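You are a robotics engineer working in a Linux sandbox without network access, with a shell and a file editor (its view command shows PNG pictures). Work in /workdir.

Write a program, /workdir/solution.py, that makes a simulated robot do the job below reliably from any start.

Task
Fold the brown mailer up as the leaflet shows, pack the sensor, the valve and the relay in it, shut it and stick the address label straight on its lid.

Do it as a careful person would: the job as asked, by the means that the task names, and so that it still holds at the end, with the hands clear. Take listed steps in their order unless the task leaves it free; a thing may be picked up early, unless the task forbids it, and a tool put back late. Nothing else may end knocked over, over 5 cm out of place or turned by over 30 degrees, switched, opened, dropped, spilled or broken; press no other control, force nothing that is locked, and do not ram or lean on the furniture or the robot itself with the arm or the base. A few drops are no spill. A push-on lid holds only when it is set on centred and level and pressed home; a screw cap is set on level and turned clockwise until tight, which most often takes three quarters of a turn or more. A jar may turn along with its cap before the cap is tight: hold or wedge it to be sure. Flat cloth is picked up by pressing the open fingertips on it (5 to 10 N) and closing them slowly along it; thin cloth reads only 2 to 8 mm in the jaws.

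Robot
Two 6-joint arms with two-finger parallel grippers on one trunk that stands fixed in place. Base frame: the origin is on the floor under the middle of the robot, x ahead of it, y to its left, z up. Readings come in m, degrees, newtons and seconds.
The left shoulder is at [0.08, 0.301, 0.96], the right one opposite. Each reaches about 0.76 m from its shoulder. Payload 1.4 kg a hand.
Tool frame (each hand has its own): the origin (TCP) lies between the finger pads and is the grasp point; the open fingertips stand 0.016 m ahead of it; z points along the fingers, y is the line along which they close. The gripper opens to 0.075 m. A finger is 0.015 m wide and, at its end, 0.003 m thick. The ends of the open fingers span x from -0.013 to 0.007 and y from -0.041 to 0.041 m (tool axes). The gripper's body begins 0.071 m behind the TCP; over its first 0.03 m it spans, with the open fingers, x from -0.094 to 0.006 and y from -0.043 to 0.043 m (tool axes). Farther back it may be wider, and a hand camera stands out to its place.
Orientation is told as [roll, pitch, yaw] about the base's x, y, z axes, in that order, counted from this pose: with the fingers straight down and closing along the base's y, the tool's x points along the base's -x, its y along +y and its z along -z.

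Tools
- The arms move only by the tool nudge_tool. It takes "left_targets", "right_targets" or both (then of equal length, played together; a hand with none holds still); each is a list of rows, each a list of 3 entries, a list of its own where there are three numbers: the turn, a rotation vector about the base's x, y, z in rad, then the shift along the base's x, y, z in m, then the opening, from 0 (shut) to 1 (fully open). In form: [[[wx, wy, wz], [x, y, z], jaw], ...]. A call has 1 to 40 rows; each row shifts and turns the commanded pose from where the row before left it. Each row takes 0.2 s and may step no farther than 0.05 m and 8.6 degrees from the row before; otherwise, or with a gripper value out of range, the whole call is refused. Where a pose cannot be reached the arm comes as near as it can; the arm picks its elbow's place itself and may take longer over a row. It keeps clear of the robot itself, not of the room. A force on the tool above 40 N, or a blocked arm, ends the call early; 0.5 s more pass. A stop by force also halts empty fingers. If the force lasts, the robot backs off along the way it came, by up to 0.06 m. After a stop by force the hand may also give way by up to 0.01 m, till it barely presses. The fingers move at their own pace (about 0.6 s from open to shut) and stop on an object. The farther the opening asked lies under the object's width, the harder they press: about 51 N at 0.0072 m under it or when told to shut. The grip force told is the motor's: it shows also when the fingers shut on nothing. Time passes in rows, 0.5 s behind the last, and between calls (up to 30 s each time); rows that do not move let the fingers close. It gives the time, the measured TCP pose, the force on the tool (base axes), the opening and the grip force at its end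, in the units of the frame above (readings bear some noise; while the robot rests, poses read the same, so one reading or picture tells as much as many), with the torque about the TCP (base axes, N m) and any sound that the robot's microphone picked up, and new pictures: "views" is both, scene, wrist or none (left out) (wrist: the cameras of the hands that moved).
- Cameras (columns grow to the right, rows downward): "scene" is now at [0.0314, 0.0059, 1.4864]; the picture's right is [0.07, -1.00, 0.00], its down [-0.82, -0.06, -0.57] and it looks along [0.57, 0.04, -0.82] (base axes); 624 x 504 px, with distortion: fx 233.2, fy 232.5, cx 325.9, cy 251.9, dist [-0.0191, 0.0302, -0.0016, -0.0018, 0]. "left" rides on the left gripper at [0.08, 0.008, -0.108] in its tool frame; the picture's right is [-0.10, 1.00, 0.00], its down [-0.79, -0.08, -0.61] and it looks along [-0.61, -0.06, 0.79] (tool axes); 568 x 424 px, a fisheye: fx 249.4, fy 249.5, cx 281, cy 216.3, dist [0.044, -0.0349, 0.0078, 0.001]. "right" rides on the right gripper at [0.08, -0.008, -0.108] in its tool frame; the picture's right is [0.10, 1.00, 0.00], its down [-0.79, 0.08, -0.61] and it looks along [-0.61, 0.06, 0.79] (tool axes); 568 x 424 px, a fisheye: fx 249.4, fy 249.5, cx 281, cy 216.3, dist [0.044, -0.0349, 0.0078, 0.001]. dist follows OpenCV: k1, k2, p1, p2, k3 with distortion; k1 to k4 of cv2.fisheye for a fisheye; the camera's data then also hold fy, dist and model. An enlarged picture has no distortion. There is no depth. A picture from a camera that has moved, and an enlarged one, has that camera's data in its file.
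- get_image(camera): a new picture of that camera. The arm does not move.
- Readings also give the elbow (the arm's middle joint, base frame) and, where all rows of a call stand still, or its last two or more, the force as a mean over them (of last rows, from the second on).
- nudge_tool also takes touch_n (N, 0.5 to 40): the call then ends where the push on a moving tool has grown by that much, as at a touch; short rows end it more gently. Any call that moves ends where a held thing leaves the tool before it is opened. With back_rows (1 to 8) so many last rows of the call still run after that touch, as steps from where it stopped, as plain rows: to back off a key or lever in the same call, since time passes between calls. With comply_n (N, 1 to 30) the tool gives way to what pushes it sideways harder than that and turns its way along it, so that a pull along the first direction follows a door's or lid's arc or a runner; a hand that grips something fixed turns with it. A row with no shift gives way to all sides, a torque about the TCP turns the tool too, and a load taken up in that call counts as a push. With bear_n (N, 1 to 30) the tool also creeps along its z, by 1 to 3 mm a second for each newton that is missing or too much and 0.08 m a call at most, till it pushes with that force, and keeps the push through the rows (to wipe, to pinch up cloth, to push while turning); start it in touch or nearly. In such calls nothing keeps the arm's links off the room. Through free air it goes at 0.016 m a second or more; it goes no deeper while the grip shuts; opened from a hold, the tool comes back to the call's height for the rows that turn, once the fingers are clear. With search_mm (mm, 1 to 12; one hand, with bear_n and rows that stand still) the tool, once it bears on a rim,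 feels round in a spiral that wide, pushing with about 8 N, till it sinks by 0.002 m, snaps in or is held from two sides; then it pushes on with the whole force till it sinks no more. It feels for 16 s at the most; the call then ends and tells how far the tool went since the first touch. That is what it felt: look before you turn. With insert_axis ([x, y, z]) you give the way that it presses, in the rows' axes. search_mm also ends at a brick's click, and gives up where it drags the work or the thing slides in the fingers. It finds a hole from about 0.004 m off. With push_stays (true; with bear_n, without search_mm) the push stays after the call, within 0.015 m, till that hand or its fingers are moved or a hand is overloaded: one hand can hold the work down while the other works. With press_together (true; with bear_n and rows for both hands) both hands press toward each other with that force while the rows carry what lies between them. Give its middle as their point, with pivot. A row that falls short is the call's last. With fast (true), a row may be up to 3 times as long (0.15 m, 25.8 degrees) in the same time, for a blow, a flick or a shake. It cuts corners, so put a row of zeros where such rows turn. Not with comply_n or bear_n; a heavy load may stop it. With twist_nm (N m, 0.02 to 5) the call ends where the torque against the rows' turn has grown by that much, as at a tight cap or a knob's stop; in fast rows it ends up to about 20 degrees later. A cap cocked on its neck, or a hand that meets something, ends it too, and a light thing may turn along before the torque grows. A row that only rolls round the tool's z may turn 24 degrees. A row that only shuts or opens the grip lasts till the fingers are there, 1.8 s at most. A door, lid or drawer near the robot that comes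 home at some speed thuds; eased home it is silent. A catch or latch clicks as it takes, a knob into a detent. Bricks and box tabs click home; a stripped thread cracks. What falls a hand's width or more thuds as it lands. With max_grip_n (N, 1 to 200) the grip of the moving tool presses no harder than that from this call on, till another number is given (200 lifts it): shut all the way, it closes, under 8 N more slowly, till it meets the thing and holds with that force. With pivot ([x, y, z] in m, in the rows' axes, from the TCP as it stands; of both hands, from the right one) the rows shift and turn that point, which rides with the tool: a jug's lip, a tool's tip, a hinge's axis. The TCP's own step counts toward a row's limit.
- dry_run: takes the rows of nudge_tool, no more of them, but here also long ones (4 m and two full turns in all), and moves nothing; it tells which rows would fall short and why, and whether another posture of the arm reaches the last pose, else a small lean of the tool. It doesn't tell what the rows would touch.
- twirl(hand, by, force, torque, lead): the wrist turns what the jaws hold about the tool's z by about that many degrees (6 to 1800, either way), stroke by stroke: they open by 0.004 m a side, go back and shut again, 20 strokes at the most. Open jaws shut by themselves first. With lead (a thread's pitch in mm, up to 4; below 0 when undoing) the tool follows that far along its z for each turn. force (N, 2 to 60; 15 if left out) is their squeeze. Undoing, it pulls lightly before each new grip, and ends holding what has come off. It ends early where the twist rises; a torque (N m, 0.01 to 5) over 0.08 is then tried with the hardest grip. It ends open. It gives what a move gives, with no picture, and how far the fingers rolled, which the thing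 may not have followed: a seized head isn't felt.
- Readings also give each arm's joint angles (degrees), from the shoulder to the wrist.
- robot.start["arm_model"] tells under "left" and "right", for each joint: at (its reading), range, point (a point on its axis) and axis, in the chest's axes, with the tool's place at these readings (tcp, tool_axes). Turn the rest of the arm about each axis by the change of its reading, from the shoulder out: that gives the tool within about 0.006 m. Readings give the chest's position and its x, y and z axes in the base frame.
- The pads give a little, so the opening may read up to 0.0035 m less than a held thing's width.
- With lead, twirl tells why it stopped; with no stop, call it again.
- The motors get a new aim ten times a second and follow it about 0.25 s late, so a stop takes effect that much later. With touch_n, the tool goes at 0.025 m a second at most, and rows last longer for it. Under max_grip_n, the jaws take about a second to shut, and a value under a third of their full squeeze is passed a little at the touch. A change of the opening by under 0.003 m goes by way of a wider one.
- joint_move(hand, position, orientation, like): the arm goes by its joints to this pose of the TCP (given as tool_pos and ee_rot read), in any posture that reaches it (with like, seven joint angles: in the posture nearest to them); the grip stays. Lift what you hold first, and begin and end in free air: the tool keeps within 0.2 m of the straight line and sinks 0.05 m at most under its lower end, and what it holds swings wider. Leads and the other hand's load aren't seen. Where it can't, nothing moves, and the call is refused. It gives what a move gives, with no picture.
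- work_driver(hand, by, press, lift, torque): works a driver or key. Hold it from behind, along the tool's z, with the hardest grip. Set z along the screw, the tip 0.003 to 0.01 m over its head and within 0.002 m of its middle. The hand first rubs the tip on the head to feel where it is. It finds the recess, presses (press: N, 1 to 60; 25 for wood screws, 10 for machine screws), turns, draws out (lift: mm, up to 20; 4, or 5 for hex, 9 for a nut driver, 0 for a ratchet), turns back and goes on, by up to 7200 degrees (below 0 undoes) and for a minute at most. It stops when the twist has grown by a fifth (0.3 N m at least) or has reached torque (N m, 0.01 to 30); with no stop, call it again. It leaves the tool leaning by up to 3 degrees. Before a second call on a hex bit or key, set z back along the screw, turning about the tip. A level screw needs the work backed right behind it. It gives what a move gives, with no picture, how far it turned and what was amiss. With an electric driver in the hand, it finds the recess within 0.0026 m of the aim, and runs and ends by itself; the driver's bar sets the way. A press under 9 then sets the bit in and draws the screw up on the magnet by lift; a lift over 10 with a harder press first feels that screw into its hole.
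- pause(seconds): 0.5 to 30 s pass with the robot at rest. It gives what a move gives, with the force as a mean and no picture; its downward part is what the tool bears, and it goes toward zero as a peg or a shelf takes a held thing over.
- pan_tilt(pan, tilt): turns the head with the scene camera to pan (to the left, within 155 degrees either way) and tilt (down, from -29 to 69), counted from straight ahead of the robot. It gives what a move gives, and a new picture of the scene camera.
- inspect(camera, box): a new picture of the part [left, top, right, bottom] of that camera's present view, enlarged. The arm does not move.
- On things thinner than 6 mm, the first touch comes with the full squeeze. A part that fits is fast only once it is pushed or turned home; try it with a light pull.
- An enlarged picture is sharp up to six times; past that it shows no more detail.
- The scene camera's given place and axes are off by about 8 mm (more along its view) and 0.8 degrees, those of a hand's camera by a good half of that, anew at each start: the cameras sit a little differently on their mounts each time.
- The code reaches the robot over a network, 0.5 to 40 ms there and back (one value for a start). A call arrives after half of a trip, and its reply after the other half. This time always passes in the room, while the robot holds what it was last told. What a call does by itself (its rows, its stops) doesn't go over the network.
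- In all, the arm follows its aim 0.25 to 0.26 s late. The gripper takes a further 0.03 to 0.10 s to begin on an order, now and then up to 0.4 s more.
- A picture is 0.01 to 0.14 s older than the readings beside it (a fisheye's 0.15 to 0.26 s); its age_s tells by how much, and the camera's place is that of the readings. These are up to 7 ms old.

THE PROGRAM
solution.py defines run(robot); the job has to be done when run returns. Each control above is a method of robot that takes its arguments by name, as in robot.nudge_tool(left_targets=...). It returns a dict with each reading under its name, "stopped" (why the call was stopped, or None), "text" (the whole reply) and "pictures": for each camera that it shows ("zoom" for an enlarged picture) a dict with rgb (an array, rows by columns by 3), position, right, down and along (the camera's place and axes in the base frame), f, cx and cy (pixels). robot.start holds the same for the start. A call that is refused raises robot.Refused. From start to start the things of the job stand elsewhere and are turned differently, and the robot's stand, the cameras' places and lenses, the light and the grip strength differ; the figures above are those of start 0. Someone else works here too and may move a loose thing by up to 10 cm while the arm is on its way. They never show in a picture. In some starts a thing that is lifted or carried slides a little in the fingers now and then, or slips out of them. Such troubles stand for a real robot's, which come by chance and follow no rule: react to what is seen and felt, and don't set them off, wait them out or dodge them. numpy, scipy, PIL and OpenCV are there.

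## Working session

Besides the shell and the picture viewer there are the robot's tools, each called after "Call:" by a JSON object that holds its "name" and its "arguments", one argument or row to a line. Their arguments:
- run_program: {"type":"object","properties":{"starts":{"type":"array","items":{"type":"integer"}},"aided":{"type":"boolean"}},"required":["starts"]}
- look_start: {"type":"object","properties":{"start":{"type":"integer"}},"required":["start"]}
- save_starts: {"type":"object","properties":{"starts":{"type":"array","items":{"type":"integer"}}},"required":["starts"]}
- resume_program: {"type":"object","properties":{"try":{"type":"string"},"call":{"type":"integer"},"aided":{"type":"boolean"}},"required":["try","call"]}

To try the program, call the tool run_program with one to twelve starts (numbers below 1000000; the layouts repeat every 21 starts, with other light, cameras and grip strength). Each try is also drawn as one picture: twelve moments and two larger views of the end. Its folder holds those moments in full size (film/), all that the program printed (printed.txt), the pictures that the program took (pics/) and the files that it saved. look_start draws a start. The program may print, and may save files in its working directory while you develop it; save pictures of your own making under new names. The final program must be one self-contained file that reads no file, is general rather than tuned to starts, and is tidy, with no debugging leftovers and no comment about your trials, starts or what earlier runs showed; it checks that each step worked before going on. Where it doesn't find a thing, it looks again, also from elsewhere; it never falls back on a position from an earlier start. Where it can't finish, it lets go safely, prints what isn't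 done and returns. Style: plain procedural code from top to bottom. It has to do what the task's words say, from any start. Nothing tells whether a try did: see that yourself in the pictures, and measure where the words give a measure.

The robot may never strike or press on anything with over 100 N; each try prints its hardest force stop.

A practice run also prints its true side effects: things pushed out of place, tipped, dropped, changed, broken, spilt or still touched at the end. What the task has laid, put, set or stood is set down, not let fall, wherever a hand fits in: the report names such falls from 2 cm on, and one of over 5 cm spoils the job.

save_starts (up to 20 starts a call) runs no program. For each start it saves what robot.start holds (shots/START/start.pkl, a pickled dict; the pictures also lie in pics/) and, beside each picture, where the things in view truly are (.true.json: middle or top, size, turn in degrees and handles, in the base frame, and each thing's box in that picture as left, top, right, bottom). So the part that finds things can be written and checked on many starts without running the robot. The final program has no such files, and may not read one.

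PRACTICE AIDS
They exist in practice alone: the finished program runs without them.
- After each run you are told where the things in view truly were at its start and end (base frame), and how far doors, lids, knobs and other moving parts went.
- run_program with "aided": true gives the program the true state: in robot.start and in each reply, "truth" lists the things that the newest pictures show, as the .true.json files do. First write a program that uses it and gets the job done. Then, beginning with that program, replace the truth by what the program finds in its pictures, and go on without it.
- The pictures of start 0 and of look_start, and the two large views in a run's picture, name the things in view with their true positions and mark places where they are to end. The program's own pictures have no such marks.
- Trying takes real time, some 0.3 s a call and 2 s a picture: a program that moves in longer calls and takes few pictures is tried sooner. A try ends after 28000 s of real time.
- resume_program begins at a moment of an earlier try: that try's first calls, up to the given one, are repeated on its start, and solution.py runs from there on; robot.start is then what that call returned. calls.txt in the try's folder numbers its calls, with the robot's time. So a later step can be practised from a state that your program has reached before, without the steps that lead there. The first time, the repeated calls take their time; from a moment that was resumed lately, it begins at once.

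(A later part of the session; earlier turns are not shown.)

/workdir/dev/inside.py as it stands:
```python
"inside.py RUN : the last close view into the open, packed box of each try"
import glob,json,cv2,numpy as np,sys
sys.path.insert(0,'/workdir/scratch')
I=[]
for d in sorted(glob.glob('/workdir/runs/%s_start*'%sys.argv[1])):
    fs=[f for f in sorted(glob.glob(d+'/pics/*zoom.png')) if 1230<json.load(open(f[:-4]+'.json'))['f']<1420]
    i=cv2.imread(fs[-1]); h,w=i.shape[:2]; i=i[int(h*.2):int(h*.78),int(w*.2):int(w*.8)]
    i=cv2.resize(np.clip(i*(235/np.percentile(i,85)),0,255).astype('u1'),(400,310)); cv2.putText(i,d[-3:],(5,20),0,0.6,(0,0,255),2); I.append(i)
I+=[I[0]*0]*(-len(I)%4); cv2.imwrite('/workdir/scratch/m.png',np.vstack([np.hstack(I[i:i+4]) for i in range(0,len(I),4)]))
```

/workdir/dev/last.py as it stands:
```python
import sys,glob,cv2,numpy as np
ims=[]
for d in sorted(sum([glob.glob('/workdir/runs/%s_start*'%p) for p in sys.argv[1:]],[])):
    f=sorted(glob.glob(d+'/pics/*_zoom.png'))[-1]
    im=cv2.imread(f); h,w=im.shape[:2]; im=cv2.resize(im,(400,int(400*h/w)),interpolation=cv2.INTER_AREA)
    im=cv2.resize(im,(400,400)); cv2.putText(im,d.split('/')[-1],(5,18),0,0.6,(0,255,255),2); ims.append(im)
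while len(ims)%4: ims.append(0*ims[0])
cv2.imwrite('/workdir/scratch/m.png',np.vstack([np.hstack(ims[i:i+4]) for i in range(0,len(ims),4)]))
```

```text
The label lies 3 mm and 0.3 degrees off its place.
The mailer is folded, packed, shut and labelled.

start 338: the program ran to its end; ended at 1002 s after 521 calls; force stops 1, the hardest at 40 N; side effects: none; picture: runs/087_start338/film.png
truly, at the start (base frame, m): brown mailer middle [0.354, 0.08, 0.741], turned -106.0 degrees; sensor middle [0.54, 0.234, 0.748], turned 23.0 degrees; brown mailer inside top [0.358, 0.079, 0.743], turned -106.0 degrees; valve middle [0.318, 0.438, 0.749], turned -50.0 degrees; relay middle [0.483, 0.371, 0.75], turned -16.0 degrees; address label middle [0.435, -0.265, 0.815], turned -116.0 degrees; brown mailer left inner wall middle [0.409, 0.27, 0.741], turned to 0.0 degrees (shut 90.0, open 0.0); brown mailer left wall top middle [0.399, 0.236, 0.741], turned to 0.0 degrees (shut 90.0, open 0.0); brown mailer left front ear middle [0.3, 0.217, 0.741], turned to -0.0 degrees (shut 90.0, open 0.0); label feeder middle [0.469, -0.281, 0.777], turned -116.0 degrees; brown mailer left outer wall middle [0.389, 0.201, 0.741], turned to -0.0 degrees (shut 90.0, open 0.0); brown mailer left back ear middle [0.473, 0.167, 0.741], turned to 0.0 degrees (shut 90.0, open 0.0); brown mailer front wall middle [0.267, 0.105, 0.741], turned to 0.0 degrees (shut 90.0, open 0.0); brown mailer right inner wall middle [0.3, -0.109, 0.741], turned to 0.0 degrees (shut 90.0, open 0.0); brown mailer right wall top middle [0.31, -0.075, 0.741], turned to 0.0 degrees (shut 90.0, open 0.0); brown mailer left lid wing middle [0.558, 0.132, 0.741], turned to 0.0 degrees (shut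 90.0, open 0.0)
truly, at the end (base frame, m): brown mailer middle [0.402, 0.01, 0.741], turned -85.0 degrees; address label middle [0.403, -0.009, 0.806], turned -84.0 degrees; label feeder middle [0.469, -0.281, 0.777], turned -116.0 degrees; brown mailer left wall top middle [0.395, 0.1, 0.807], turned to 88.6 degrees (shut 90.0, open 0.0); brown mailer left outer wall middle [0.394, 0.103, 0.774], turned to 89.6 degrees (shut 90.0, open 0.0); brown mailer left inner wall middle [0.395, 0.096, 0.775], turned to 90.8 degrees (shut 90.0, open 0.0); brown mailer left lid wing middle [0.399, 0.092, 0.78], turned to 90.8 degrees (shut 90.0, open 0.0); brown mailer right wall top middle [0.409, -0.08, 0.807], turned to 88.7 degrees (shut 90.0, open 0.0); brown mailer right outer wall middle [0.409, -0.083, 0.774], turned to 89.6 degrees (shut 90.0, open 0.0); brown mailer right inner wall middle [0.409, -0.076, 0.775], turned to 90.7 degrees (shut 90.0, open 0.0); brown mailer right lid wing middle [0.412, -0.071, 0.78], turned to 90.6 degrees (shut 90.0, open 0.0); brown mailer lid middle [0.405, 0.01, 0.804], turned to 93.7 degrees (shut 90.0, open 0.0); brown mailer front wall middle [0.344, 0.005, 0.774], turned to 91.1 degrees (shut 90.0, open 0.0); brown mailer tuck flap middle [0.347, 0.006, 0.773], turned to 85.7 degrees (shut 90.0, open 0.0)
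truly, parts that move: brown mailer left inner wall turns from 90 (shut) to 0 (open) degrees: 0 at the start, 0 to 101.3 on the way, 90.8 at the end; brown mailer left wall top turns from 90 (shut) to 0 (open) degrees: 0 at the start, 0 to 91 on the way, 88.6 at the end; brown mailer left front ear turns from 90 (shut) to 0 (open) degrees: -0 at the start, -78.9 to 172 on the way, 89.5 at the end; brown mailer left outer wall turns from 90 (shut) to 0 (open) degrees: -0 at the start, -0 to 90.4 on the way, 89.6 at the end; brown mailer left back ear turns from 90 (shut) to 0 (open) degrees: 0 at the start, 0 to 172 on the way, 89.8 at the end; brown mailer front wall turns from 90 (shut) to 0 (open) degrees: 0 at the start, 0 to 161.9 on the way, 91.1 at the end; brown mailer right inner wall turns from 90 (shut) to 0 (open) degrees: 0 at the start, 0 to 111 on the way, 90.7 at the end; brown mailer right wall top turns from 90 (shut) to 0 (open) degrees: 0 at the start, 0 to 99 on the way, 88.7 at the end
The label lies 2 mm and 0.9 degrees off its place.
The mailer is folded, packed, shut and labelled.

start 339: the program ran to its end; ended at 1036 s after 537 calls; force stops 0; side effects: none; picture: runs/087_start339/film.png
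truly, at the start (base frame, m): brown mailer middle [0.54, -0.035, 0.742], turned 41.0 degrees; sensor middle [0.515, 0.316, 0.748], turned 94.0 degrees; brown mailer inside top [0.537, -0.032, 0.743], turned 41.0 degrees; valve middle [0.604, 0.206, 0.749], turned 36.0 degrees; relay middle [0.438, 0.277, 0.75], turned 106.0 degrees; address label middle [0.356, -0.446, 0.815], turned -78.0 degrees; brown mailer tuck flap middle [0.366, 0.168, 0.742], turned to 0.0 degrees (shut 90.0, open 0.0); brown mailer left inner wall middle [0.39, -0.163, 0.742], turned to 0.0 degrees (shut 90.0, open 0.0); brown mailer left wall top middle [0.417, -0.14, 0.741], turned to 0.0 degrees (shut 90.0, open 0.0); brown mailer lid middle [0.422, 0.103, 0.742], turned to 0.0 degrees (shut 90.0, open 0.0); brown mailer left back ear middle [0.393, -0.042, 0.742], turned to -0.0 degrees (shut 90.0, open 0.0); brown mailer left outer wall middle [0.444, -0.117, 0.742], turned to -0.0 degrees (shut 90.0, open 0.0); brown mailer right lid wing middle [0.502, 0.172, 0.742], turned to -0.0 degrees (shut 90.0, open 0.0); brown mailer left lid wing middle [0.341, 0.034, 0.742], turned to 0.1 degrees (shut 90.0, open 0.0); brown mailer left front ear middle [0.51, -0.179, 0.742], turned to -0.0 degrees (shut 90.0, open 0.0); brown mailer back wall middle [0.48, 0.034, 0.742], turned to -0.0 degrees (shut 90.0, open 0.0)
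truly, at the end (base frame, m): brown mailer middle [0.401, -0.016, 0.741], turned -92.0 degrees; address label middle [0.399, -0.035, 0.806], turned -91.0 degrees; label feeder middle [0.393, -0.438, 0.777], turned -78.0 degrees; brown mailer right wall top middle [0.398, -0.106, 0.807], turned to 86.8 degrees (shut 90.0, open 0.0); brown mailer right outer wall middle [0.398, -0.109, 0.774], turned to 89.6 degrees (shut 90.0, open 0.0); brown mailer right inner wall middle [0.398, -0.102, 0.775], turned to 92.5 degrees (shut 90.0, open 0.0); brown mailer right lid wing middle [0.402, -0.097, 0.78], turned to 91.2 degrees (shut 90.0, open 0.0); brown mailer left wall top middle [0.405, 0.074, 0.807], turned to 87.7 degrees (shut 90.0, open 0.0); brown mailer left outer wall middle [0.405, 0.078, 0.774], turned to 89.6 degrees (shut 90.0, open 0.0); brown mailer left inner wall middle [0.405, 0.071, 0.775], turned to 91.7 degrees (shut 90.0, open 0.0); brown mailer left lid wing middle [0.408, 0.066, 0.78], turned to 90.7 degrees (shut 90.0, open 0.0); brown mailer front wall middle [0.343, -0.013, 0.774], turned to 91.1 degrees (shut 90.0, open 0.0); brown mailer lid middle [0.405, -0.016, 0.804], turned to 94.0 degrees (shut 90.0, open 0.0); brown mailer tuck flap middle [0.347, -0.014, 0.773], turned to 85.3 degrees (shut 90.0, open 0.0)
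truly, parts that move: brown mailer tuck flap turns from 90 (shut) to 0 (open) degrees: 0 at the start, 0 to 116.1 on the way, 85.3 at the end; brown mailer left inner wall turns from 90 (shut) to 0 (open) degrees: 0 at the start, 0 to 108.2 on the way, 91.7 at the end; brown mailer left wall top turns from 90 (shut) to 0 (open) degrees: 0 at the start, 0 to 98.4 on the way, 87.7 at the end; brown mailer lid turns from 90 (shut) to 0 (open) degrees: 0 at the start, -21.9 to 94.4 on the way, 94 at the end; brown mailer left back ear turns from 90 (shut) to 0 (open) degrees: -0 at the start, -0 to 172 on the way, 89.5 at the end; brown mailer left outer wall turns from 90 (shut) to 0 (open) degrees: -0 at the start, -0 to 90.4 on the way, 89.6 at the end; brown mailer right lid wing turns from 90 (shut) to 0 (open) degrees: -0 at the start, -0 to 172 on the way, 91.2 at the end; brown mailer left lid wing turns from 90 (shut) to 0 (open) degrees: 0.1 at the start, 0.1 to 172 on the way, 90.7 at the end
The label lies 3 mm and 1.1 degrees off its place.
The mailer is folded, packed, shut and labelled.

start 341: the program ran to its end; ended at 975 s after 512 calls; force stops 0; side effects: none; picture: runs/087_start341/film.png
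truly, at the start (base frame, m): brown mailer middle [0.375, -0.156, 0.741], turned -58.0 degrees; sensor middle [0.358, 0.171, 0.748], turned 119.0 degrees; brown mailer inside top [0.378, -0.154, 0.743], turned -58.0 degrees; valve middle [0.507, 0.277, 0.749], turned -22.0 degrees; relay middle [0.504, 0.167, 0.75], turned 134.0 degrees; address label middle [0.546, -0.409, 0.815], turned -54.0 degrees; brown mailer front wall middle [0.297, -0.204, 0.741], turned to 0.0 degrees (shut 90.0, open 0.0); brown mailer back wall middle [0.452, -0.107, 0.741], turned to -0.0 degrees (shut 90.0, open 0.0); brown mailer right outer wall middle [0.441, -0.263, 0.741], turned to -0.0 degrees (shut 90.0, open 0.0); brown mailer left outer wall middle [0.308, -0.049, 0.741], turned to -0.0 degrees (shut 90.0, open 0.0); brown mailer right front ear middle [0.36, -0.302, 0.741], turned to -0.0 degrees (shut 90.0, open 0.0); brown mailer left front ear middle [0.237, -0.105, 0.741], turned to -0.0 degrees (shut 90.0, open 0.0); brown mailer right wall top middle [0.46, -0.293, 0.741], turned to 0.0 degrees (shut 90.0, open 0.0); brown mailer right back ear middle [0.513, -0.207, 0.741], turned to 0.0 degrees (shut 90.0, open 0.0); brown mailer left back ear middle [0.39, -0.01, 0.741], turned to 0.0 degrees (shut 90.0, open 0.0); brown mailer left wall top middle [0.289, -0.019, 0.741], turned to 0.0 degrees (shut 90.0, open 0.0)
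truly, at the end (base frame, m): brown mailer middle [0.405, -0.023, 0.741], turned -90.0 degrees; address label middle [0.401, -0.044, 0.806], turned -90.0 degrees; brown mailer right wall top middle [0.404, -0.113, 0.807], turned to 87.5 degrees (shut 90.0, open 0.0); label feeder middle [0.576, -0.387, 0.777], turned -54.0 degrees; brown mailer right outer wall middle [0.404, -0.116, 0.774], turned to 89.6 degrees (shut 90.0, open 0.0); brown mailer right inner wall middle [0.404, -0.109, 0.775], turned to 91.9 degrees (shut 90.0, open 0.0); brown mailer right lid wing middle [0.409, -0.104, 0.78], turned to 90.7 degrees (shut 90.0, open 0.0); brown mailer right back ear middle [0.438, -0.113, 0.774], turned to 89.5 degrees (shut 90.0, open 0.0); brown mailer left wall top middle [0.405, 0.067, 0.807], turned to 87.5 degrees (shut 90.0, open 0.0); brown mailer left outer wall middle [0.405, 0.071, 0.774], turned to 89.6 degrees (shut 90.0, open 0.0); brown mailer left inner wall middle [0.405, 0.064, 0.775], turned to 91.9 degrees (shut 90.0, open 0.0); brown mailer left lid wing middle [0.41, 0.059, 0.78], turned to 89.9 degrees (shut 90.0, open 0.0); brown mailer left back ear middle [0.439, 0.067, 0.774], turned to 89.8 degrees (shut 90.0, open 0.0); brown mailer front wall middle [0.346, -0.023, 0.774], turned to 91.1 degrees (shut 90.0, open 0.0); brown mailer tuck flap middle [0.35, -0.023, 0.773], turned to 84.6 degrees (shut 90.0, open 0.0); brown mailer lid middle [0.409, -0.023, 0.804], turned to 94.7 degrees (shut 90.0, open 0.0)
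truly, parts that move: brown mailer front wall turns from 90 (shut) to 0 (open) degrees: 0 at the start, 0 to 161.9 on the way, 91.1 at the end; brown mailer back wall turns from 90 (shut) to 0 (open) degrees: -0 at the start, -0.2 to 91.2 on the way, 87.5 at the end; brown mailer right outer wall turns from 90 (shut) to 0 (open) degrees: -0 at the start, -0 to 90.4 on the way, 89.6 at the end; brown mailer left outer wall turns from 90 (shut) to 0 (open) degrees: -0 at the start, -0 to 90.4 on the way, 89.6 at the end; brown mailer right front ear turns from 90 (shut) to 0 (open) degrees: -0 at the start, -78.8 to 172 on the way, 89.5 at the end; brown mailer left front ear turns from 90 (shut) to 0 (open) degrees: -0 at the start, -78.8 to 172 on the way, 89.5 at the end; brown mailer right wall top turns from 90 (shut) to 0 (open) degrees: 0 at the start, 0 to 90.7 on the way, 87.5 at the end; brown mailer right back ear turns from 90 (shut) to 0 (open) degrees: 0 at the start, 0 to 172 on the way, 89.5 at the end
The label lies 5 mm and 0.6 degrees off its place.
The mailer is folded, packed, shut and labelled.

start 343: the program ran to its end; ended at 911 s after 476 calls; force stops 1, the hardest at 40 N; side effects: none; picture: runs/087_start343/film.png
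truly, at the start (base frame, m): brown mailer middle [0.338, -0.001, 0.741], turned -98.0 degrees; sensor middle [0.521, 0.182, 0.748], turned -88.0 degrees; brown mailer inside top [0.342, -0.001, 0.743], turned -98.0 degrees; valve middle [0.513, 0.368, 0.749], turned 58.0 degrees; relay middle [0.464, 0.457, 0.75], turned -83.0 degrees; address label middle [0.506, -0.354, 0.815], turned -60.0 degrees; brown mailer left inner wall middle [0.366, 0.194, 0.741], turned to 0.0 degrees (shut 90.0, open 0.0); brown mailer right front ear middle [0.233, -0.103, 0.741], turned to -0.0 degrees (shut 90.0, open 0.0); brown mailer left wall top middle [0.361, 0.159, 0.741], turned to 0.0 degrees (shut 90.0, open 0.0); brown mailer front wall middle [0.248, 0.012, 0.741], turned to 0.0 degrees (shut 90.0, open 0.0); brown mailer right outer wall middle [0.321, -0.126, 0.741], turned to -0.0 degrees (shut 90.0, open 0.0); brown mailer left outer wall middle [0.356, 0.124, 0.741], turned to -0.0 degrees (shut 90.0, open 0.0); brown mailer right wall top middle [0.315, -0.161, 0.741], turned to 0.0 degrees (shut 90.0, open 0.0); brown mailer left front ear middle [0.265, 0.127, 0.741], turned to -0.0 degrees (shut 90.0, open 0.0); brown mailer left back ear middle [0.444, 0.102, 0.741], turned to 0.0 degrees (shut 90.0, open 0.0); brown mailer right inner wall middle [0.31, -0.196, 0.741], turned to 0.0 degrees (shut 90.0, open 0.0)
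truly, at the end (base frame, m): brown mailer middle [0.409, -0.014, 0.741], turned -89.0 degrees; address label middle [0.409, -0.033, 0.806], turned -87.0 degrees; label feeder middle [0.539, -0.335, 0.777], turned -59.0 degrees; brown mailer right wall top middle [0.411, -0.104, 0.807], turned to 88.8 degrees (shut 90.0, open 0.0); brown mailer right outer wall middle [0.411, -0.107, 0.774], turned to 89.6 degrees (shut 90.0, open 0.0); brown mailer right inner wall middle [0.411, -0.1, 0.775], turned to 90.6 degrees (shut 90.0, open 0.0); brown mailer right lid wing middle [0.415, -0.095, 0.78], turned to 91.3 degrees (shut 90.0, open 0.0); brown mailer left wall top middle [0.407, 0.077, 0.807], turned to 87.5 degrees (shut 90.0, open 0.0); brown mailer right back ear middle [0.445, -0.103, 0.774], turned to 89.5 degrees (shut 90.0, open 0.0); brown mailer left outer wall middle [0.407, 0.08, 0.774], turned to 89.6 degrees (shut 90.0, open 0.0); brown mailer left inner wall middle [0.407, 0.073, 0.775], turned to 91.9 degrees (shut 90.0, open 0.0); brown mailer left lid wing middle [0.412, 0.069, 0.78], turned to 89.2 degrees (shut 90.0, open 0.0); brown mailer left back ear middle [0.441, 0.077, 0.774], turned to 89.6 degrees (shut 90.0, open 0.0); brown mailer front wall middle [0.351, -0.015, 0.774], turned to 91.1 degrees (shut 90.0, open 0.0); brown mailer tuck flap middle [0.355, -0.015, 0.773], turned to 84.8 degrees (shut 90.0, open 0.0); brown mailer lid middle [0.413, -0.014, 0.804], turned to 94.5 degrees (shut 90.0, open 0.0)
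truly, parts that move: brown mailer left inner wall turns from 90 (shut) to 0 (open) degrees: 0 at the start, 0 to 109.6 on the way, 91.9 at the end; brown mailer right front ear turns from 90 (shut) to 0 (open) degrees: -0 at the start, -77.6 to 172 on the way, 89.5 at the end; brown mailer left wall top turns from 90 (shut) to 0 (open) degrees: 0 at the start, 0 to 90.6 on the way, 87.5 at the end; brown mailer front wall turns from 90 (shut) to 0 (open) degrees: 0 at the start, 0 to 161.4 on the way, 91.1 at the end; brown mailer right outer wall turns from 90 (shut) to 0 (open) degrees: -0 at the start, -0 to 90.4 on the way, 89.6 at the end; brown mailer left outer wall turns from 90 (shut) to 0 (open) degrees: -0 at the start, -0 to 90.4 on the way, 89.6 at the end; brown mailer right wall top turns from 90 (shut) to 0 (open) degrees: 0 at the start, 0 to 98.7 on the way, 88.8 at the end; brown mailer left front ear turns from 90 (shut) to 0 (open) degrees: -0 at the start, -77.6 to 172 on the way, 89.5 at the end
The label lies 3 mm and 1.1 degrees off its place.
The mailer is folded, packed, shut and labelled.

start 344: the program ran to its end; ended at 958 s after 505 calls; force stops 0; side effects: none; picture: runs/087_start344/film.png
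truly, at the start (base frame, m): brown mailer middle [0.453, -0.067, 0.741], turned -68.0 degrees; sensor middle [0.482, 0.248, 0.748], turned 136.0 degrees; brown mailer inside top [0.457, -0.065, 0.743], turned -68.0 degrees; valve middle [0.578, 0.277, 0.749], turned -152.0 degrees; relay middle [0.592, 0.194, 0.75], turned 34.0 degrees; address label middle [0.413, -0.461, 0.815], turned -59.0 degrees; brown mailer right front ear middle [0.414, -0.208, 0.741], turned to -0.0 degrees (shut 90.0, open 0.0); brown mailer front wall middle [0.369, -0.101, 0.741], turned to 0.0 degrees (shut 90.0, open 0.0); brown mailer right outer wall middle [0.501, -0.183, 0.741], turned to -0.0 degrees (shut 90.0, open 0.0); brown mailer right wall top middle [0.514, -0.217, 0.741], turned to 0.0 degrees (shut 90.0, open 0.0); brown mailer left front ear middle [0.326, 0.007, 0.741], turned to -0.0 degrees (shut 90.0, open 0.0); brown mailer right inner wall middle [0.528, -0.249, 0.741], turned to 0.0 degrees (shut 90.0, open 0.0); brown mailer left outer wall middle [0.406, 0.05, 0.741], turned to -0.0 degrees (shut 90.0, open 0.0); brown mailer right back ear middle [0.581, -0.14, 0.741], turned to 0.0 degrees (shut 90.0, open 0.0); brown mailer back wall middle [0.538, -0.032, 0.741], turned to -0.0 degrees (shut 90.0, open 0.0); label feeder middle [0.445, -0.442, 0.777], turned -59.0 degrees
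truly, at the end (base frame, m): brown mailer middle [0.408, -0.021, 0.741], turned -93.0 degrees; address label middle [0.407, -0.043, 0.806], turned -93.0 degrees; label feeder middle [0.445, -0.442, 0.777], turned -59.0 degrees; brown mailer right wall top middle [0.403, -0.111, 0.807], turned to 89.0 degrees (shut 90.0, open 0.0); brown mailer right outer wall middle [0.403, -0.114, 0.774], turned to 89.6 degrees (shut 90.0, open 0.0); brown mailer right inner wall middle [0.403, -0.107, 0.775], turned to 90.4 degrees (shut 90.0, open 0.0); brown mailer right lid wing middle [0.407, -0.102, 0.78], turned to 91.4 degrees (shut 90.0, open 0.0); brown mailer left wall top middle [0.413, 0.07, 0.807], turned to 87.9 degrees (shut 90.0, open 0.0); brown mailer left outer wall middle [0.413, 0.073, 0.774], turned to 89.6 degrees (shut 90.0, open 0.0); brown mailer left inner wall middle [0.413, 0.066, 0.775], turned to 91.4 degrees (shut 90.0, open 0.0); brown mailer left lid wing middle [0.416, 0.061, 0.78], turned to 90.6 degrees (shut 90.0, open 0.0); brown mailer front wall middle [0.35, -0.017, 0.774], turned to 90.9 degrees (shut 90.0, open 0.0); brown mailer tuck flap middle [0.353, -0.017, 0.773], turned to 86.1 degrees (shut 90.0, open 0.0); brown mailer lid middle [0.411, -0.021, 0.804], turned to 93.4 degrees (shut 90.0, open 0.0)
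truly, parts that move: brown mailer right front ear turns from 90 (shut) to 0 (open) degrees: -0 at the start, -78.8 to 172 on the way, 89.5 at the end; brown mailer front wall turns from 90 (shut) to 0 (open) degrees: 0 at the start, 0 to 161.7 on the way, 90.9 at the end; brown mailer right outer wall turns from 90 (shut) to 0 (open) degrees: -0 at the start, -0 to 90.4 on the way, 89.6 at the end; brown mailer right wall top turns from 90 (shut) to 0 (open) degrees: 0 at the start, 0 to 90.1 on the way, 89 at the end; brown mailer left front ear turns from 90 (shut) to 0 (open) degrees: -0 at the start, -78.8 to 172 on the way, 89.5 at the end; brown mailer right inner wall turns from 90 (shut) to 0 (open) degrees: 0 at the start, 0 to 112.1 on the way, 90.4 at the end; brown mailer left outer wall turns from 90 (shut) to 0 (open) degrees: -0 at the start, -0 to 90.4 on the way, 89.6 at the end; brown mailer right back ear turns from 90 (shut) to 0 (open) degrees: 0 at the start, 0 to 172 on the way, 89.5 at the end
The label lies 5 mm and 0.8 degrees off its place.
The mailer is folded, packed, shut and labelled.

start 347: the program ran to its end; ended at 1010 s after 528 calls; force stops 0; side effects: none; picture: runs/087_start347/film.png
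truly, at the start (base frame, m): brown mailer middle [0.368, -0.007, 0.741], turned -88.0 degrees; sensor middle [0.412, 0.376, 0.748], turned -161.0 degrees; brown mailer inside top [0.372, -0.007, 0.743], turned -88.0 degrees; valve middle [0.42, 0.253, 0.749], turned 160.0 degrees; relay middle [0.67, 0.129, 0.75], turned -123.0 degrees; address label middle [0.506, -0.389, 0.815], turned -113.0 degrees; brown mailer right front ear middle [0.283, -0.127, 0.741], turned to -0.0 degrees (shut 90.0, open 0.0); brown mailer left inner wall middle [0.36, 0.19, 0.741], turned to 0.0 degrees (shut 90.0, open 0.0); brown mailer left wall top middle [0.361, 0.154, 0.741], turned to 0.0 degrees (shut 90.0, open 0.0); brown mailer right outer wall middle [0.374, -0.133, 0.741], turned to -0.0 degrees (shut 90.0, open 0.0); brown mailer right wall top middle [0.375, -0.169, 0.741], turned to 0.0 degrees (shut 90.0, open 0.0); brown mailer left outer wall middle [0.363, 0.118, 0.741], turned to -0.0 degrees (shut 90.0, open 0.0); brown mailer right inner wall middle [0.377, -0.204, 0.741], turned to 0.0 degrees (shut 90.0, open 0.0); brown mailer left front ear middle [0.273, 0.105, 0.741], turned to -0.0 degrees (shut 90.0, open 0.0); brown mailer front wall middle [0.277, -0.011, 0.741], turned to 0.0 degrees (shut 90.0, open 0.0); brown mailer left back ear middle [0.454, 0.113, 0.741], turned to 0.0 degrees (shut 90.0, open 0.0)
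truly, at the end (base frame, m): brown mailer middle [0.404, -0.014, 0.741], turned -92.0 degrees; address label middle [0.403, -0.042, 0.806], turned -91.0 degrees; label feeder middle [0.54, -0.405, 0.777], turned -113.0 degrees; brown mailer right wall top middle [0.402, -0.104, 0.807], turned to 88.0 degrees (shut 90.0, open 0.0); brown mailer right outer wall middle [0.402, -0.107, 0.774], turned to 89.6 degrees (shut 90.0, open 0.0); brown mailer right inner wall middle [0.402, -0.1, 0.775], turned to 91.4 degrees (shut 90.0, open 0.0); brown mailer right lid wing middle [0.407, -0.096, 0.78], turned to 91.1 degrees (shut 90.0, open 0.0); brown mailer right back ear middle [0.436, -0.105, 0.774], turned to 89.5 degrees (shut 90.0, open 0.0); brown mailer left wall top middle [0.407, 0.076, 0.807], turned to 87.9 degrees (shut 90.0, open 0.0); brown mailer left outer wall middle [0.407, 0.08, 0.774], turned to 89.6 degrees (shut 90.0, open 0.0); brown mailer left inner wall middle [0.407, 0.072, 0.775], turned to 91.5 degrees (shut 90.0, open 0.0); brown mailer left lid wing middle [0.411, 0.068, 0.78], turned to 89.2 degrees (shut 90.0, open 0.0); brown mailer left back ear middle [0.441, 0.075, 0.774], turned to 89.8 degrees (shut 90.0, open 0.0); brown mailer front wall middle [0.346, -0.012, 0.774], turned to 91.0 degrees (shut 90.0, open 0.0); brown mailer tuck flap middle [0.35, -0.012, 0.773], turned to 84.6 degrees (shut 90.0, open 0.0); brown mailer lid middle [0.409, -0.014, 0.804], turned to 94.7 degrees (shut 90.0, open 0.0)
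truly, parts that move: brown mailer right front ear turns from 90 (shut) to 0 (open) degrees: -0 at the start, -78.8 to 172 on the way, 89.5 at the end; brown mailer left inner wall turns from 90 (shut) to 0 (open) degrees: 0 at the start, 0 to 112.3 on the way, 91.5 at the end; brown mailer left wall top turns from 90 (shut) to 0 (open) degrees: 0 at the start, 0 to 98.3 on the way, 87.9 at the end; brown mailer right outer wall turns from 90 (shut) to 0 (open) degrees: -0 at the start, -0 to 90.4 on the way, 89.6 at the end; brown mailer right wall top turns from 90 (shut) to 0 (open) degrees: 0 at the start, 0 to 91.2 on the way, 88 at the end; brown mailer left outer wall turns from 90 (shut) to 0 (open) degrees: -0 at the start, -0 to 90.5 on the way, 89.6 at the end; brown mailer right inner wall turns from 90 (shut) to 0 (open) degrees: 0 at the start, 0 to 107.2 on the way, 91.4 at the end; brown mailer left front ear turns from 90 (shut) to 0 (open) degrees: -0 at the start, -78.8 to 172 on the way, 89.5 at the end
The label lies 10 mm and 0.4 degrees off its place.
The mailer is folded, packed, shut and labelled.

start 349: the program ran to its end; ended at 1155 s after 614 calls; force stops 3, the hardest at 55 N; side effects: none; picture: runs/087_start349/film.png
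truly, at the start (base frame, m): brown mailer middle [0.437, -0.119, 0.741], turned -72.0 degrees; sensor middle [0.412, 0.259, 0.748], turned -90.0 degrees; brown mailer inside top [0.441, -0.118, 0.743], turned -72.0 degrees; valve middle [0.555, 0.149, 0.749], turned 92.0 degrees; relay middle [0.506, 0.235, 0.75], turned -4.0 degrees; address label middle [0.588, -0.373, 0.815], turned -112.0 degrees; brown mailer front wall middle [0.351, -0.146, 0.741], turned to 0.0 degrees (shut 90.0, open 0.0); brown mailer right front ear middle [0.387, -0.257, 0.741], turned to -0.0 degrees (shut 90.0, open 0.0); brown mailer right outer wall middle [0.476, -0.239, 0.741], turned to -0.0 degrees (shut 90.0, open 0.0); brown mailer left front ear middle [0.316, -0.035, 0.741], turned to -0.0 degrees (shut 90.0, open 0.0); brown mailer right wall top middle [0.487, -0.273, 0.741], turned to 0.0 degrees (shut 90.0, open 0.0); brown mailer left outer wall middle [0.399, 0.001, 0.741], turned to -0.0 degrees (shut 90.0, open 0.0); brown mailer right inner wall middle [0.497, -0.307, 0.741], turned to 0.0 degrees (shut 90.0, open 0.0); brown mailer back wall middle [0.525, -0.091, 0.741], turned to -0.0 degrees (shut 90.0, open 0.0); brown mailer right back ear middle [0.559, -0.202, 0.741], turned to 0.0 degrees (shut 90.0, open 0.0); brown mailer left wall top middle [0.388, 0.035, 0.741], turned to 0.0 degrees (shut 90.0, open 0.0)
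truly, at the end (base frame, m): brown mailer middle [0.413, -0.019, 0.741], turned -97.0 degrees; address label middle [0.413, -0.029, 0.806], turned -98.0 degrees; brown mailer right wall top middle [0.401, -0.108, 0.807], turned to 83.0 degrees (shut 90.0, open 0.0); brown mailer right outer wall middle [0.401, -0.112, 0.774], turned to 89.6 degrees (shut 90.0, open 0.0); brown mailer right inner wall middle [0.402, -0.105, 0.775], turned to 96.3 degrees (shut 90.0, open 0.0); brown mailer right lid wing middle [0.405, -0.1, 0.78], turned to 90.4 degrees (shut 90.0, open 0.0); brown mailer left wall top middle [0.425, 0.071, 0.807], turned to 87.7 degrees (shut 90.0, open 0.0); brown mailer left outer wall middle [0.425, 0.074, 0.774], turned to 89.6 degrees (shut 90.0, open 0.0); label feeder middle [0.623, -0.387, 0.777], turned -112.0 degrees; brown mailer left inner wall middle [0.424, 0.067, 0.775], turned to 91.7 degrees (shut 90.0, open 0.0); brown mailer left lid wing middle [0.427, 0.061, 0.78], turned to 92.8 degrees (shut 90.0, open 0.0); brown mailer lid middle [0.416, -0.019, 0.804], turned to 93.2 degrees (shut 90.0, open 0.0); brown mailer front wall middle [0.355, -0.011, 0.774], turned to 91.1 degrees (shut 90.0, open 0.0); brown mailer tuck flap middle [0.358, -0.012, 0.773], turned to 86.2 degrees (shut 90.0, open 0.0)
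truly, parts that move: brown mailer front wall turns from 90 (shut) to 0 (open) degrees: 0 at the start, 0 to 161.7 on the way, 91.1 at the end; brown mailer right front ear turns from 90 (shut) to 0 (open) degrees: -0 at the start, -78.8 to 172 on the way, 89.5 at the end; brown mailer right outer wall turns from 90 (shut) to 0 (open) degrees: -0 at the start, -6.3 to 90.4 on the way, 89.6 at the end; brown mailer left front ear turns from 90 (shut) to 0 (open) degrees: -0 at the start, -78.8 to 172 on the way, 89.5 at the end; brown mailer right wall top turns from 90 (shut) to 0 (open) degrees: 0 at the start, -2.5 to 89.8 on the way, 83 at the end; brown mailer left outer wall turns from 90 (shut) to 0 (open) degrees: -0 at the start, -0 to 90.6 on the way, 89.6 at the end; brown mailer right inner wall turns from 90 (shut) to 0 (open) degrees: 0 at the start, -2.1 to 114.1 on the way, 96.3 at the end; brown mailer back wall turns from 90 (shut) to 0 (open) degrees: -0 at the start, -1.4 to 91.2 on the way, 89.1 at the end
Trouble: a move ended short: stopped in row 5 (left hand): the force on the tool passed its limit at 55 N (the readings are from after the stop); the commanded pose is now the measured one
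Trouble: the fingers have missed the ear
Trouble: the mailer does not look as it should
The label lies 8 mm and 0.7 degrees off its place.
The mailer is folded, packed, shut and labelled.

start 353: the program ran to its end; ended at 998 s after 530 calls; force stops 0; side effects: none; picture: runs/087_start353/film.png
truly, at the start (base frame, m): brown mailer middle [0.429, -0.166, 0.741], turned -92.0 degrees; sensor middle [0.44, 0.187, 0.748], turned -90.0 degrees; brown mailer inside top [0.433, -0.166, 0.743], turned -92.0 degrees; valve middle [0.559, 0.115, 0.749], turned 114.0 degrees; relay middle [0.601, 0.203, 0.75], turned 156.0 degrees; address label middle [0.492, -0.49, 0.815], turned -105.0 degrees; brown mailer front wall middle [0.338, -0.162, 0.741], turned to 0.0 degrees (shut 90.0, open 0.0); brown mailer right front ear middle [0.335, -0.278, 0.741], turned to -0.0 degrees (shut 90.0, open 0.0); brown mailer left front ear middle [0.344, -0.046, 0.741], turned to -0.0 degrees (shut 90.0, open 0.0); brown mailer right outer wall middle [0.424, -0.292, 0.741], turned to -0.0 degrees (shut 90.0, open 0.0); brown mailer left outer wall middle [0.434, -0.04, 0.741], turned to -0.0 degrees (shut 90.0, open 0.0); brown mailer right wall top middle [0.423, -0.327, 0.741], turned to 0.0 degrees (shut 90.0, open 0.0); brown mailer back wall middle [0.521, -0.169, 0.741], turned to -0.0 degrees (shut 90.0, open 0.0); brown mailer left wall top middle [0.436, -0.004, 0.741], turned to 0.0 degrees (shut 90.0, open 0.0); brown mailer right back ear middle [0.515, -0.285, 0.741], turned to 0.0 degrees (shut 90.0, open 0.0); brown mailer right inner wall middle [0.422, -0.363, 0.741], turned to 0.0 degrees (shut 90.0, open 0.0)
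truly, at the end (base frame, m): brown mailer middle [0.401, -0.02, 0.741], turned -84.0 degrees; address label middle [0.401, -0.042, 0.806], turned -84.0 degrees; label feeder middle [0.529, -0.5, 0.777], turned -105.0 degrees; brown mailer right wall top middle [0.411, -0.11, 0.807], turned to 86.6 degrees (shut 90.0, open 0.0); brown mailer right outer wall middle [0.412, -0.113, 0.774], turned to 89.6 degrees (shut 90.0, open 0.0); brown mailer right inner wall middle [0.411, -0.106, 0.775], turned to 92.7 degrees (shut 90.0, open 0.0); brown mailer right lid wing middle [0.415, -0.102, 0.78], turned to 89.4 degrees (shut 90.0, open 0.0); brown mailer left wall top middle [0.391, 0.069, 0.807], turned to 86.6 degrees (shut 90.0, open 0.0); brown mailer left outer wall middle [0.391, 0.073, 0.774], turned to 89.6 degrees (shut 90.0, open 0.0); brown mailer left inner wall middle [0.392, 0.066, 0.775], turned to 92.8 degrees (shut 90.0, open 0.0); brown mailer left lid wing middle [0.396, 0.061, 0.78], turned to 91.1 degrees (shut 90.0, open 0.0); brown mailer left back ear middle [0.425, 0.073, 0.774], turned to 89.8 degrees (shut 90.0, open 0.0); brown mailer front wall middle [0.343, -0.027, 0.774], turned to 91.1 degrees (shut 90.0, open 0.0); brown mailer tuck flap middle [0.347, -0.026, 0.773], turned to 85.1 degrees (shut 90.0, open 0.0); brown mailer lid middle [0.405, -0.02, 0.804], turned to 94.3 degrees (shut 90.0, open 0.0)
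truly, parts that move: brown mailer front wall turns from 90 (shut) to 0 (open) degrees: 0 at the start, 0 to 161.5 on the way, 91.1 at the end; brown mailer right front ear turns from 90 (shut) to 0 (open) degrees: -0 at the start, -78.5 to 172 on the way, 89.5 at the end; brown mailer left front ear turns from 90 (shut) to 0 (open) degrees: -0 at the start, -78.5 to 172 on the way, 89.5 at the end; brown mailer right outer wall turns from 90 (shut) to 0 (open) degrees: -0 at the start, -0 to 90.4 on the way, 89.6 at the end; brown mailer left outer wall turns from 90 (shut) to 0 (open) degrees: -0 at the start, -0 to 90.5 on the way, 89.6 at the end; brown mailer right wall top turns from 90 (shut) to 0 (open) degrees: 0 at the start, 0 to 90.4 on the way, 86.6 at the end; brown mailer back wall turns from 90 (shut) to 0 (open) degrees: -0 at the start, -0.3 to 91.2 on the way, 88 at the end; brown mailer left wall top turns from 90 (shut) to 0 (open) degrees: 0 at the start, 0 to 98.6 on the way, 86.6 at the end
The label lies 6 mm and 0.7 degrees off its place.
The mailer is folded, packed, shut and labelled.

start 355: the program ran to its end; ended at 1042 s after 556 calls; force stops 0; side effects: none; picture: runs/087_start355/film.png
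truly, at the start (base frame, m): brown mailer middle [0.46, -0.156, 0.741], turned -88.0 degrees; sensor middle [0.573, 0.171, 0.748], turned 71.0 degrees; brown mailer inside top [0.464, -0.156, 0.743], turned -88.0 degrees; valve middle [0.648, 0.069, 0.749], turned -2.0 degrees; relay middle [0.541, 0.284, 0.75], turned 4.0 degrees; address label middle [0.656, -0.424, 0.815], turned -116.0 degrees; brown mailer front wall middle [0.369, -0.158, 0.741], turned to 0.0 degrees (shut 90.0, open 0.0); brown mailer right front ear middle [0.373, -0.275, 0.741], turned to -0.0 degrees (shut 90.0, open 0.0); brown mailer right outer wall middle [0.464, -0.282, 0.741], turned to -0.0 degrees (shut 90.0, open 0.0); brown mailer left inner wall middle [0.454, 0.041, 0.741], turned to 0.0 degrees (shut 90.0, open 0.0); brown mailer left front ear middle [0.366, -0.042, 0.741], turned to -0.0 degrees (shut 90.0, open 0.0); brown mailer right wall top middle [0.465, -0.317, 0.741], turned to 0.0 degrees (shut 90.0, open 0.0); brown mailer left wall top middle [0.455, 0.006, 0.741], turned to 0.0 degrees (shut 90.0, open 0.0); brown mailer right inner wall middle [0.466, -0.353, 0.741], turned to 0.0 degrees (shut 90.0, open 0.0); brown mailer left outer wall middle [0.456, -0.03, 0.741], turned to -0.0 degrees (shut 90.0, open 0.0); brown mailer back wall middle [0.551, -0.153, 0.741], turned to -0.0 degrees (shut 90.0, open 0.0)
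truly, at the end (base frame, m): brown mailer middle [0.408, -0.024, 0.741], turned -87.0 degrees; address label middle [0.406, -0.042, 0.806], turned -86.0 degrees; brown mailer right wall top middle [0.412, -0.114, 0.807], turned to 87.9 degrees (shut 90.0, open 0.0); brown mailer right outer wall middle [0.412, -0.117, 0.774], turned to 89.6 degrees (shut 90.0, open 0.0); brown mailer right inner wall middle [0.412, -0.11, 0.775], turned to 91.5 degrees (shut 90.0, open 0.0); brown mailer right lid wing middle [0.416, -0.105, 0.78], turned to 91.6 degrees (shut 90.0, open 0.0); brown mailer left wall top middle [0.404, 0.067, 0.807], turned to 85.8 degrees (shut 90.0, open 0.0); brown mailer left outer wall middle [0.404, 0.07, 0.774], turned to 89.6 degrees (shut 90.0, open 0.0); brown mailer left inner wall middle [0.404, 0.063, 0.775], turned to 93.5 degrees (shut 90.0, open 0.0); brown mailer left lid wing middle [0.408, 0.059, 0.78], turned to 89.4 degrees (shut 90.0, open 0.0); brown mailer front wall middle [0.35, -0.026, 0.774], turned to 91.1 degrees (shut 90.0, open 0.0); brown mailer tuck flap middle [0.353, -0.026, 0.773], turned to 85.4 degrees (shut 90.0, open 0.0); brown mailer lid middle [0.412, -0.023, 0.804], turned to 93.9 degrees (shut 90.0, open 0.0)
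truly, parts that move: brown mailer front wall turns from 90 (shut) to 0 (open) degrees: 0 at the start, 0 to 161.7 on the way, 91.1 at the end; brown mailer right front ear turns from 90 (shut) to 0 (open) degrees: -0 at the start, -78.8 to 172 on the way, 89.5 at the end; brown mailer right outer wall turns from 90 (shut) to 0 (open) degrees: -0 at the start, -0 to 90.4 on the way, 89.6 at the end; brown mailer left inner wall turns from 90 (shut) to 0 (open) degrees: 0 at the start, 0 to 111.8 on the way, 93.5 at the end; brown mailer left front ear turns from 90 (shut) to 0 (open) degrees: -0 at the start, -78.8 to 172 on the way, 89.5 at the end; brown mailer right wall top turns from 90 (shut) to 0 (open) degrees: 0 at the start, 0 to 89.4 on the way, 87.9 at the end; brown mailer left wall top turns from 90 (shut) to 0 (open) degrees: 0 at the start, 0 to 98 on the way, 85.8 at the end; brown mailer right inner wall turns from 90 (shut) to 0 (open) degrees: 0 at the start, 0 to 109.5 on the way, 91.5 at the end
Trouble: the fingers have slipped off the rim
The label lies 3 mm and 0.8 degrees off its place.
The mailer is folded, packed, shut and labelled.
```

```bash
cd /workdir; python3 dev/inside.py 087; cp scratch/m.png scratch/in087.png; python3 dev/last.py 087; cp scratch/m.png scratch/last087.png; cmp solution.py runs/087_start355/solution.py && echo same; grep -nE "open\(|debug|peek|truth|imwrite|pickle|start [0-9]|trial|traceback" solution.py | head; sed -n 1,20p solution.py; tail -14 solution.py
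```

```text
same
"""Folds the mailer, packs the sensor, the valve and the relay in it, shuts it and sticks the address label on its lid.

The cameras fit a model of the mailer's panels to what they see. That gives its pose, its folds and the true places of the
hands; after each step it tells whether the step has worked. The steps are listed in STEPS, near the end.
"""
import itertools
import re

import numpy as np
import cv2
from scipy.optimize import least_squares
from scipy.spatial.transform import Rotation

# Lengths are in mm, angles in degrees, forces in N. A pose is a 4 x 4 matrix.

TABLE = 740.0
SIDE = {'left': 1, 'right': -1}
S = {}


    return False


def run(robot):
    begin(robot)
    for number, (_, *step) in enumerate(STEPS):
        if not attempt(*step):
            print('Not done:', ', '.join(what for what, *_ in STEPS[number:]))
            try:
                withdraw()
            except Exception as trouble:
                print('The hands are not clear:', trouble)
            return
    print('The mailer is folded, packed, shut and labelled.')
```

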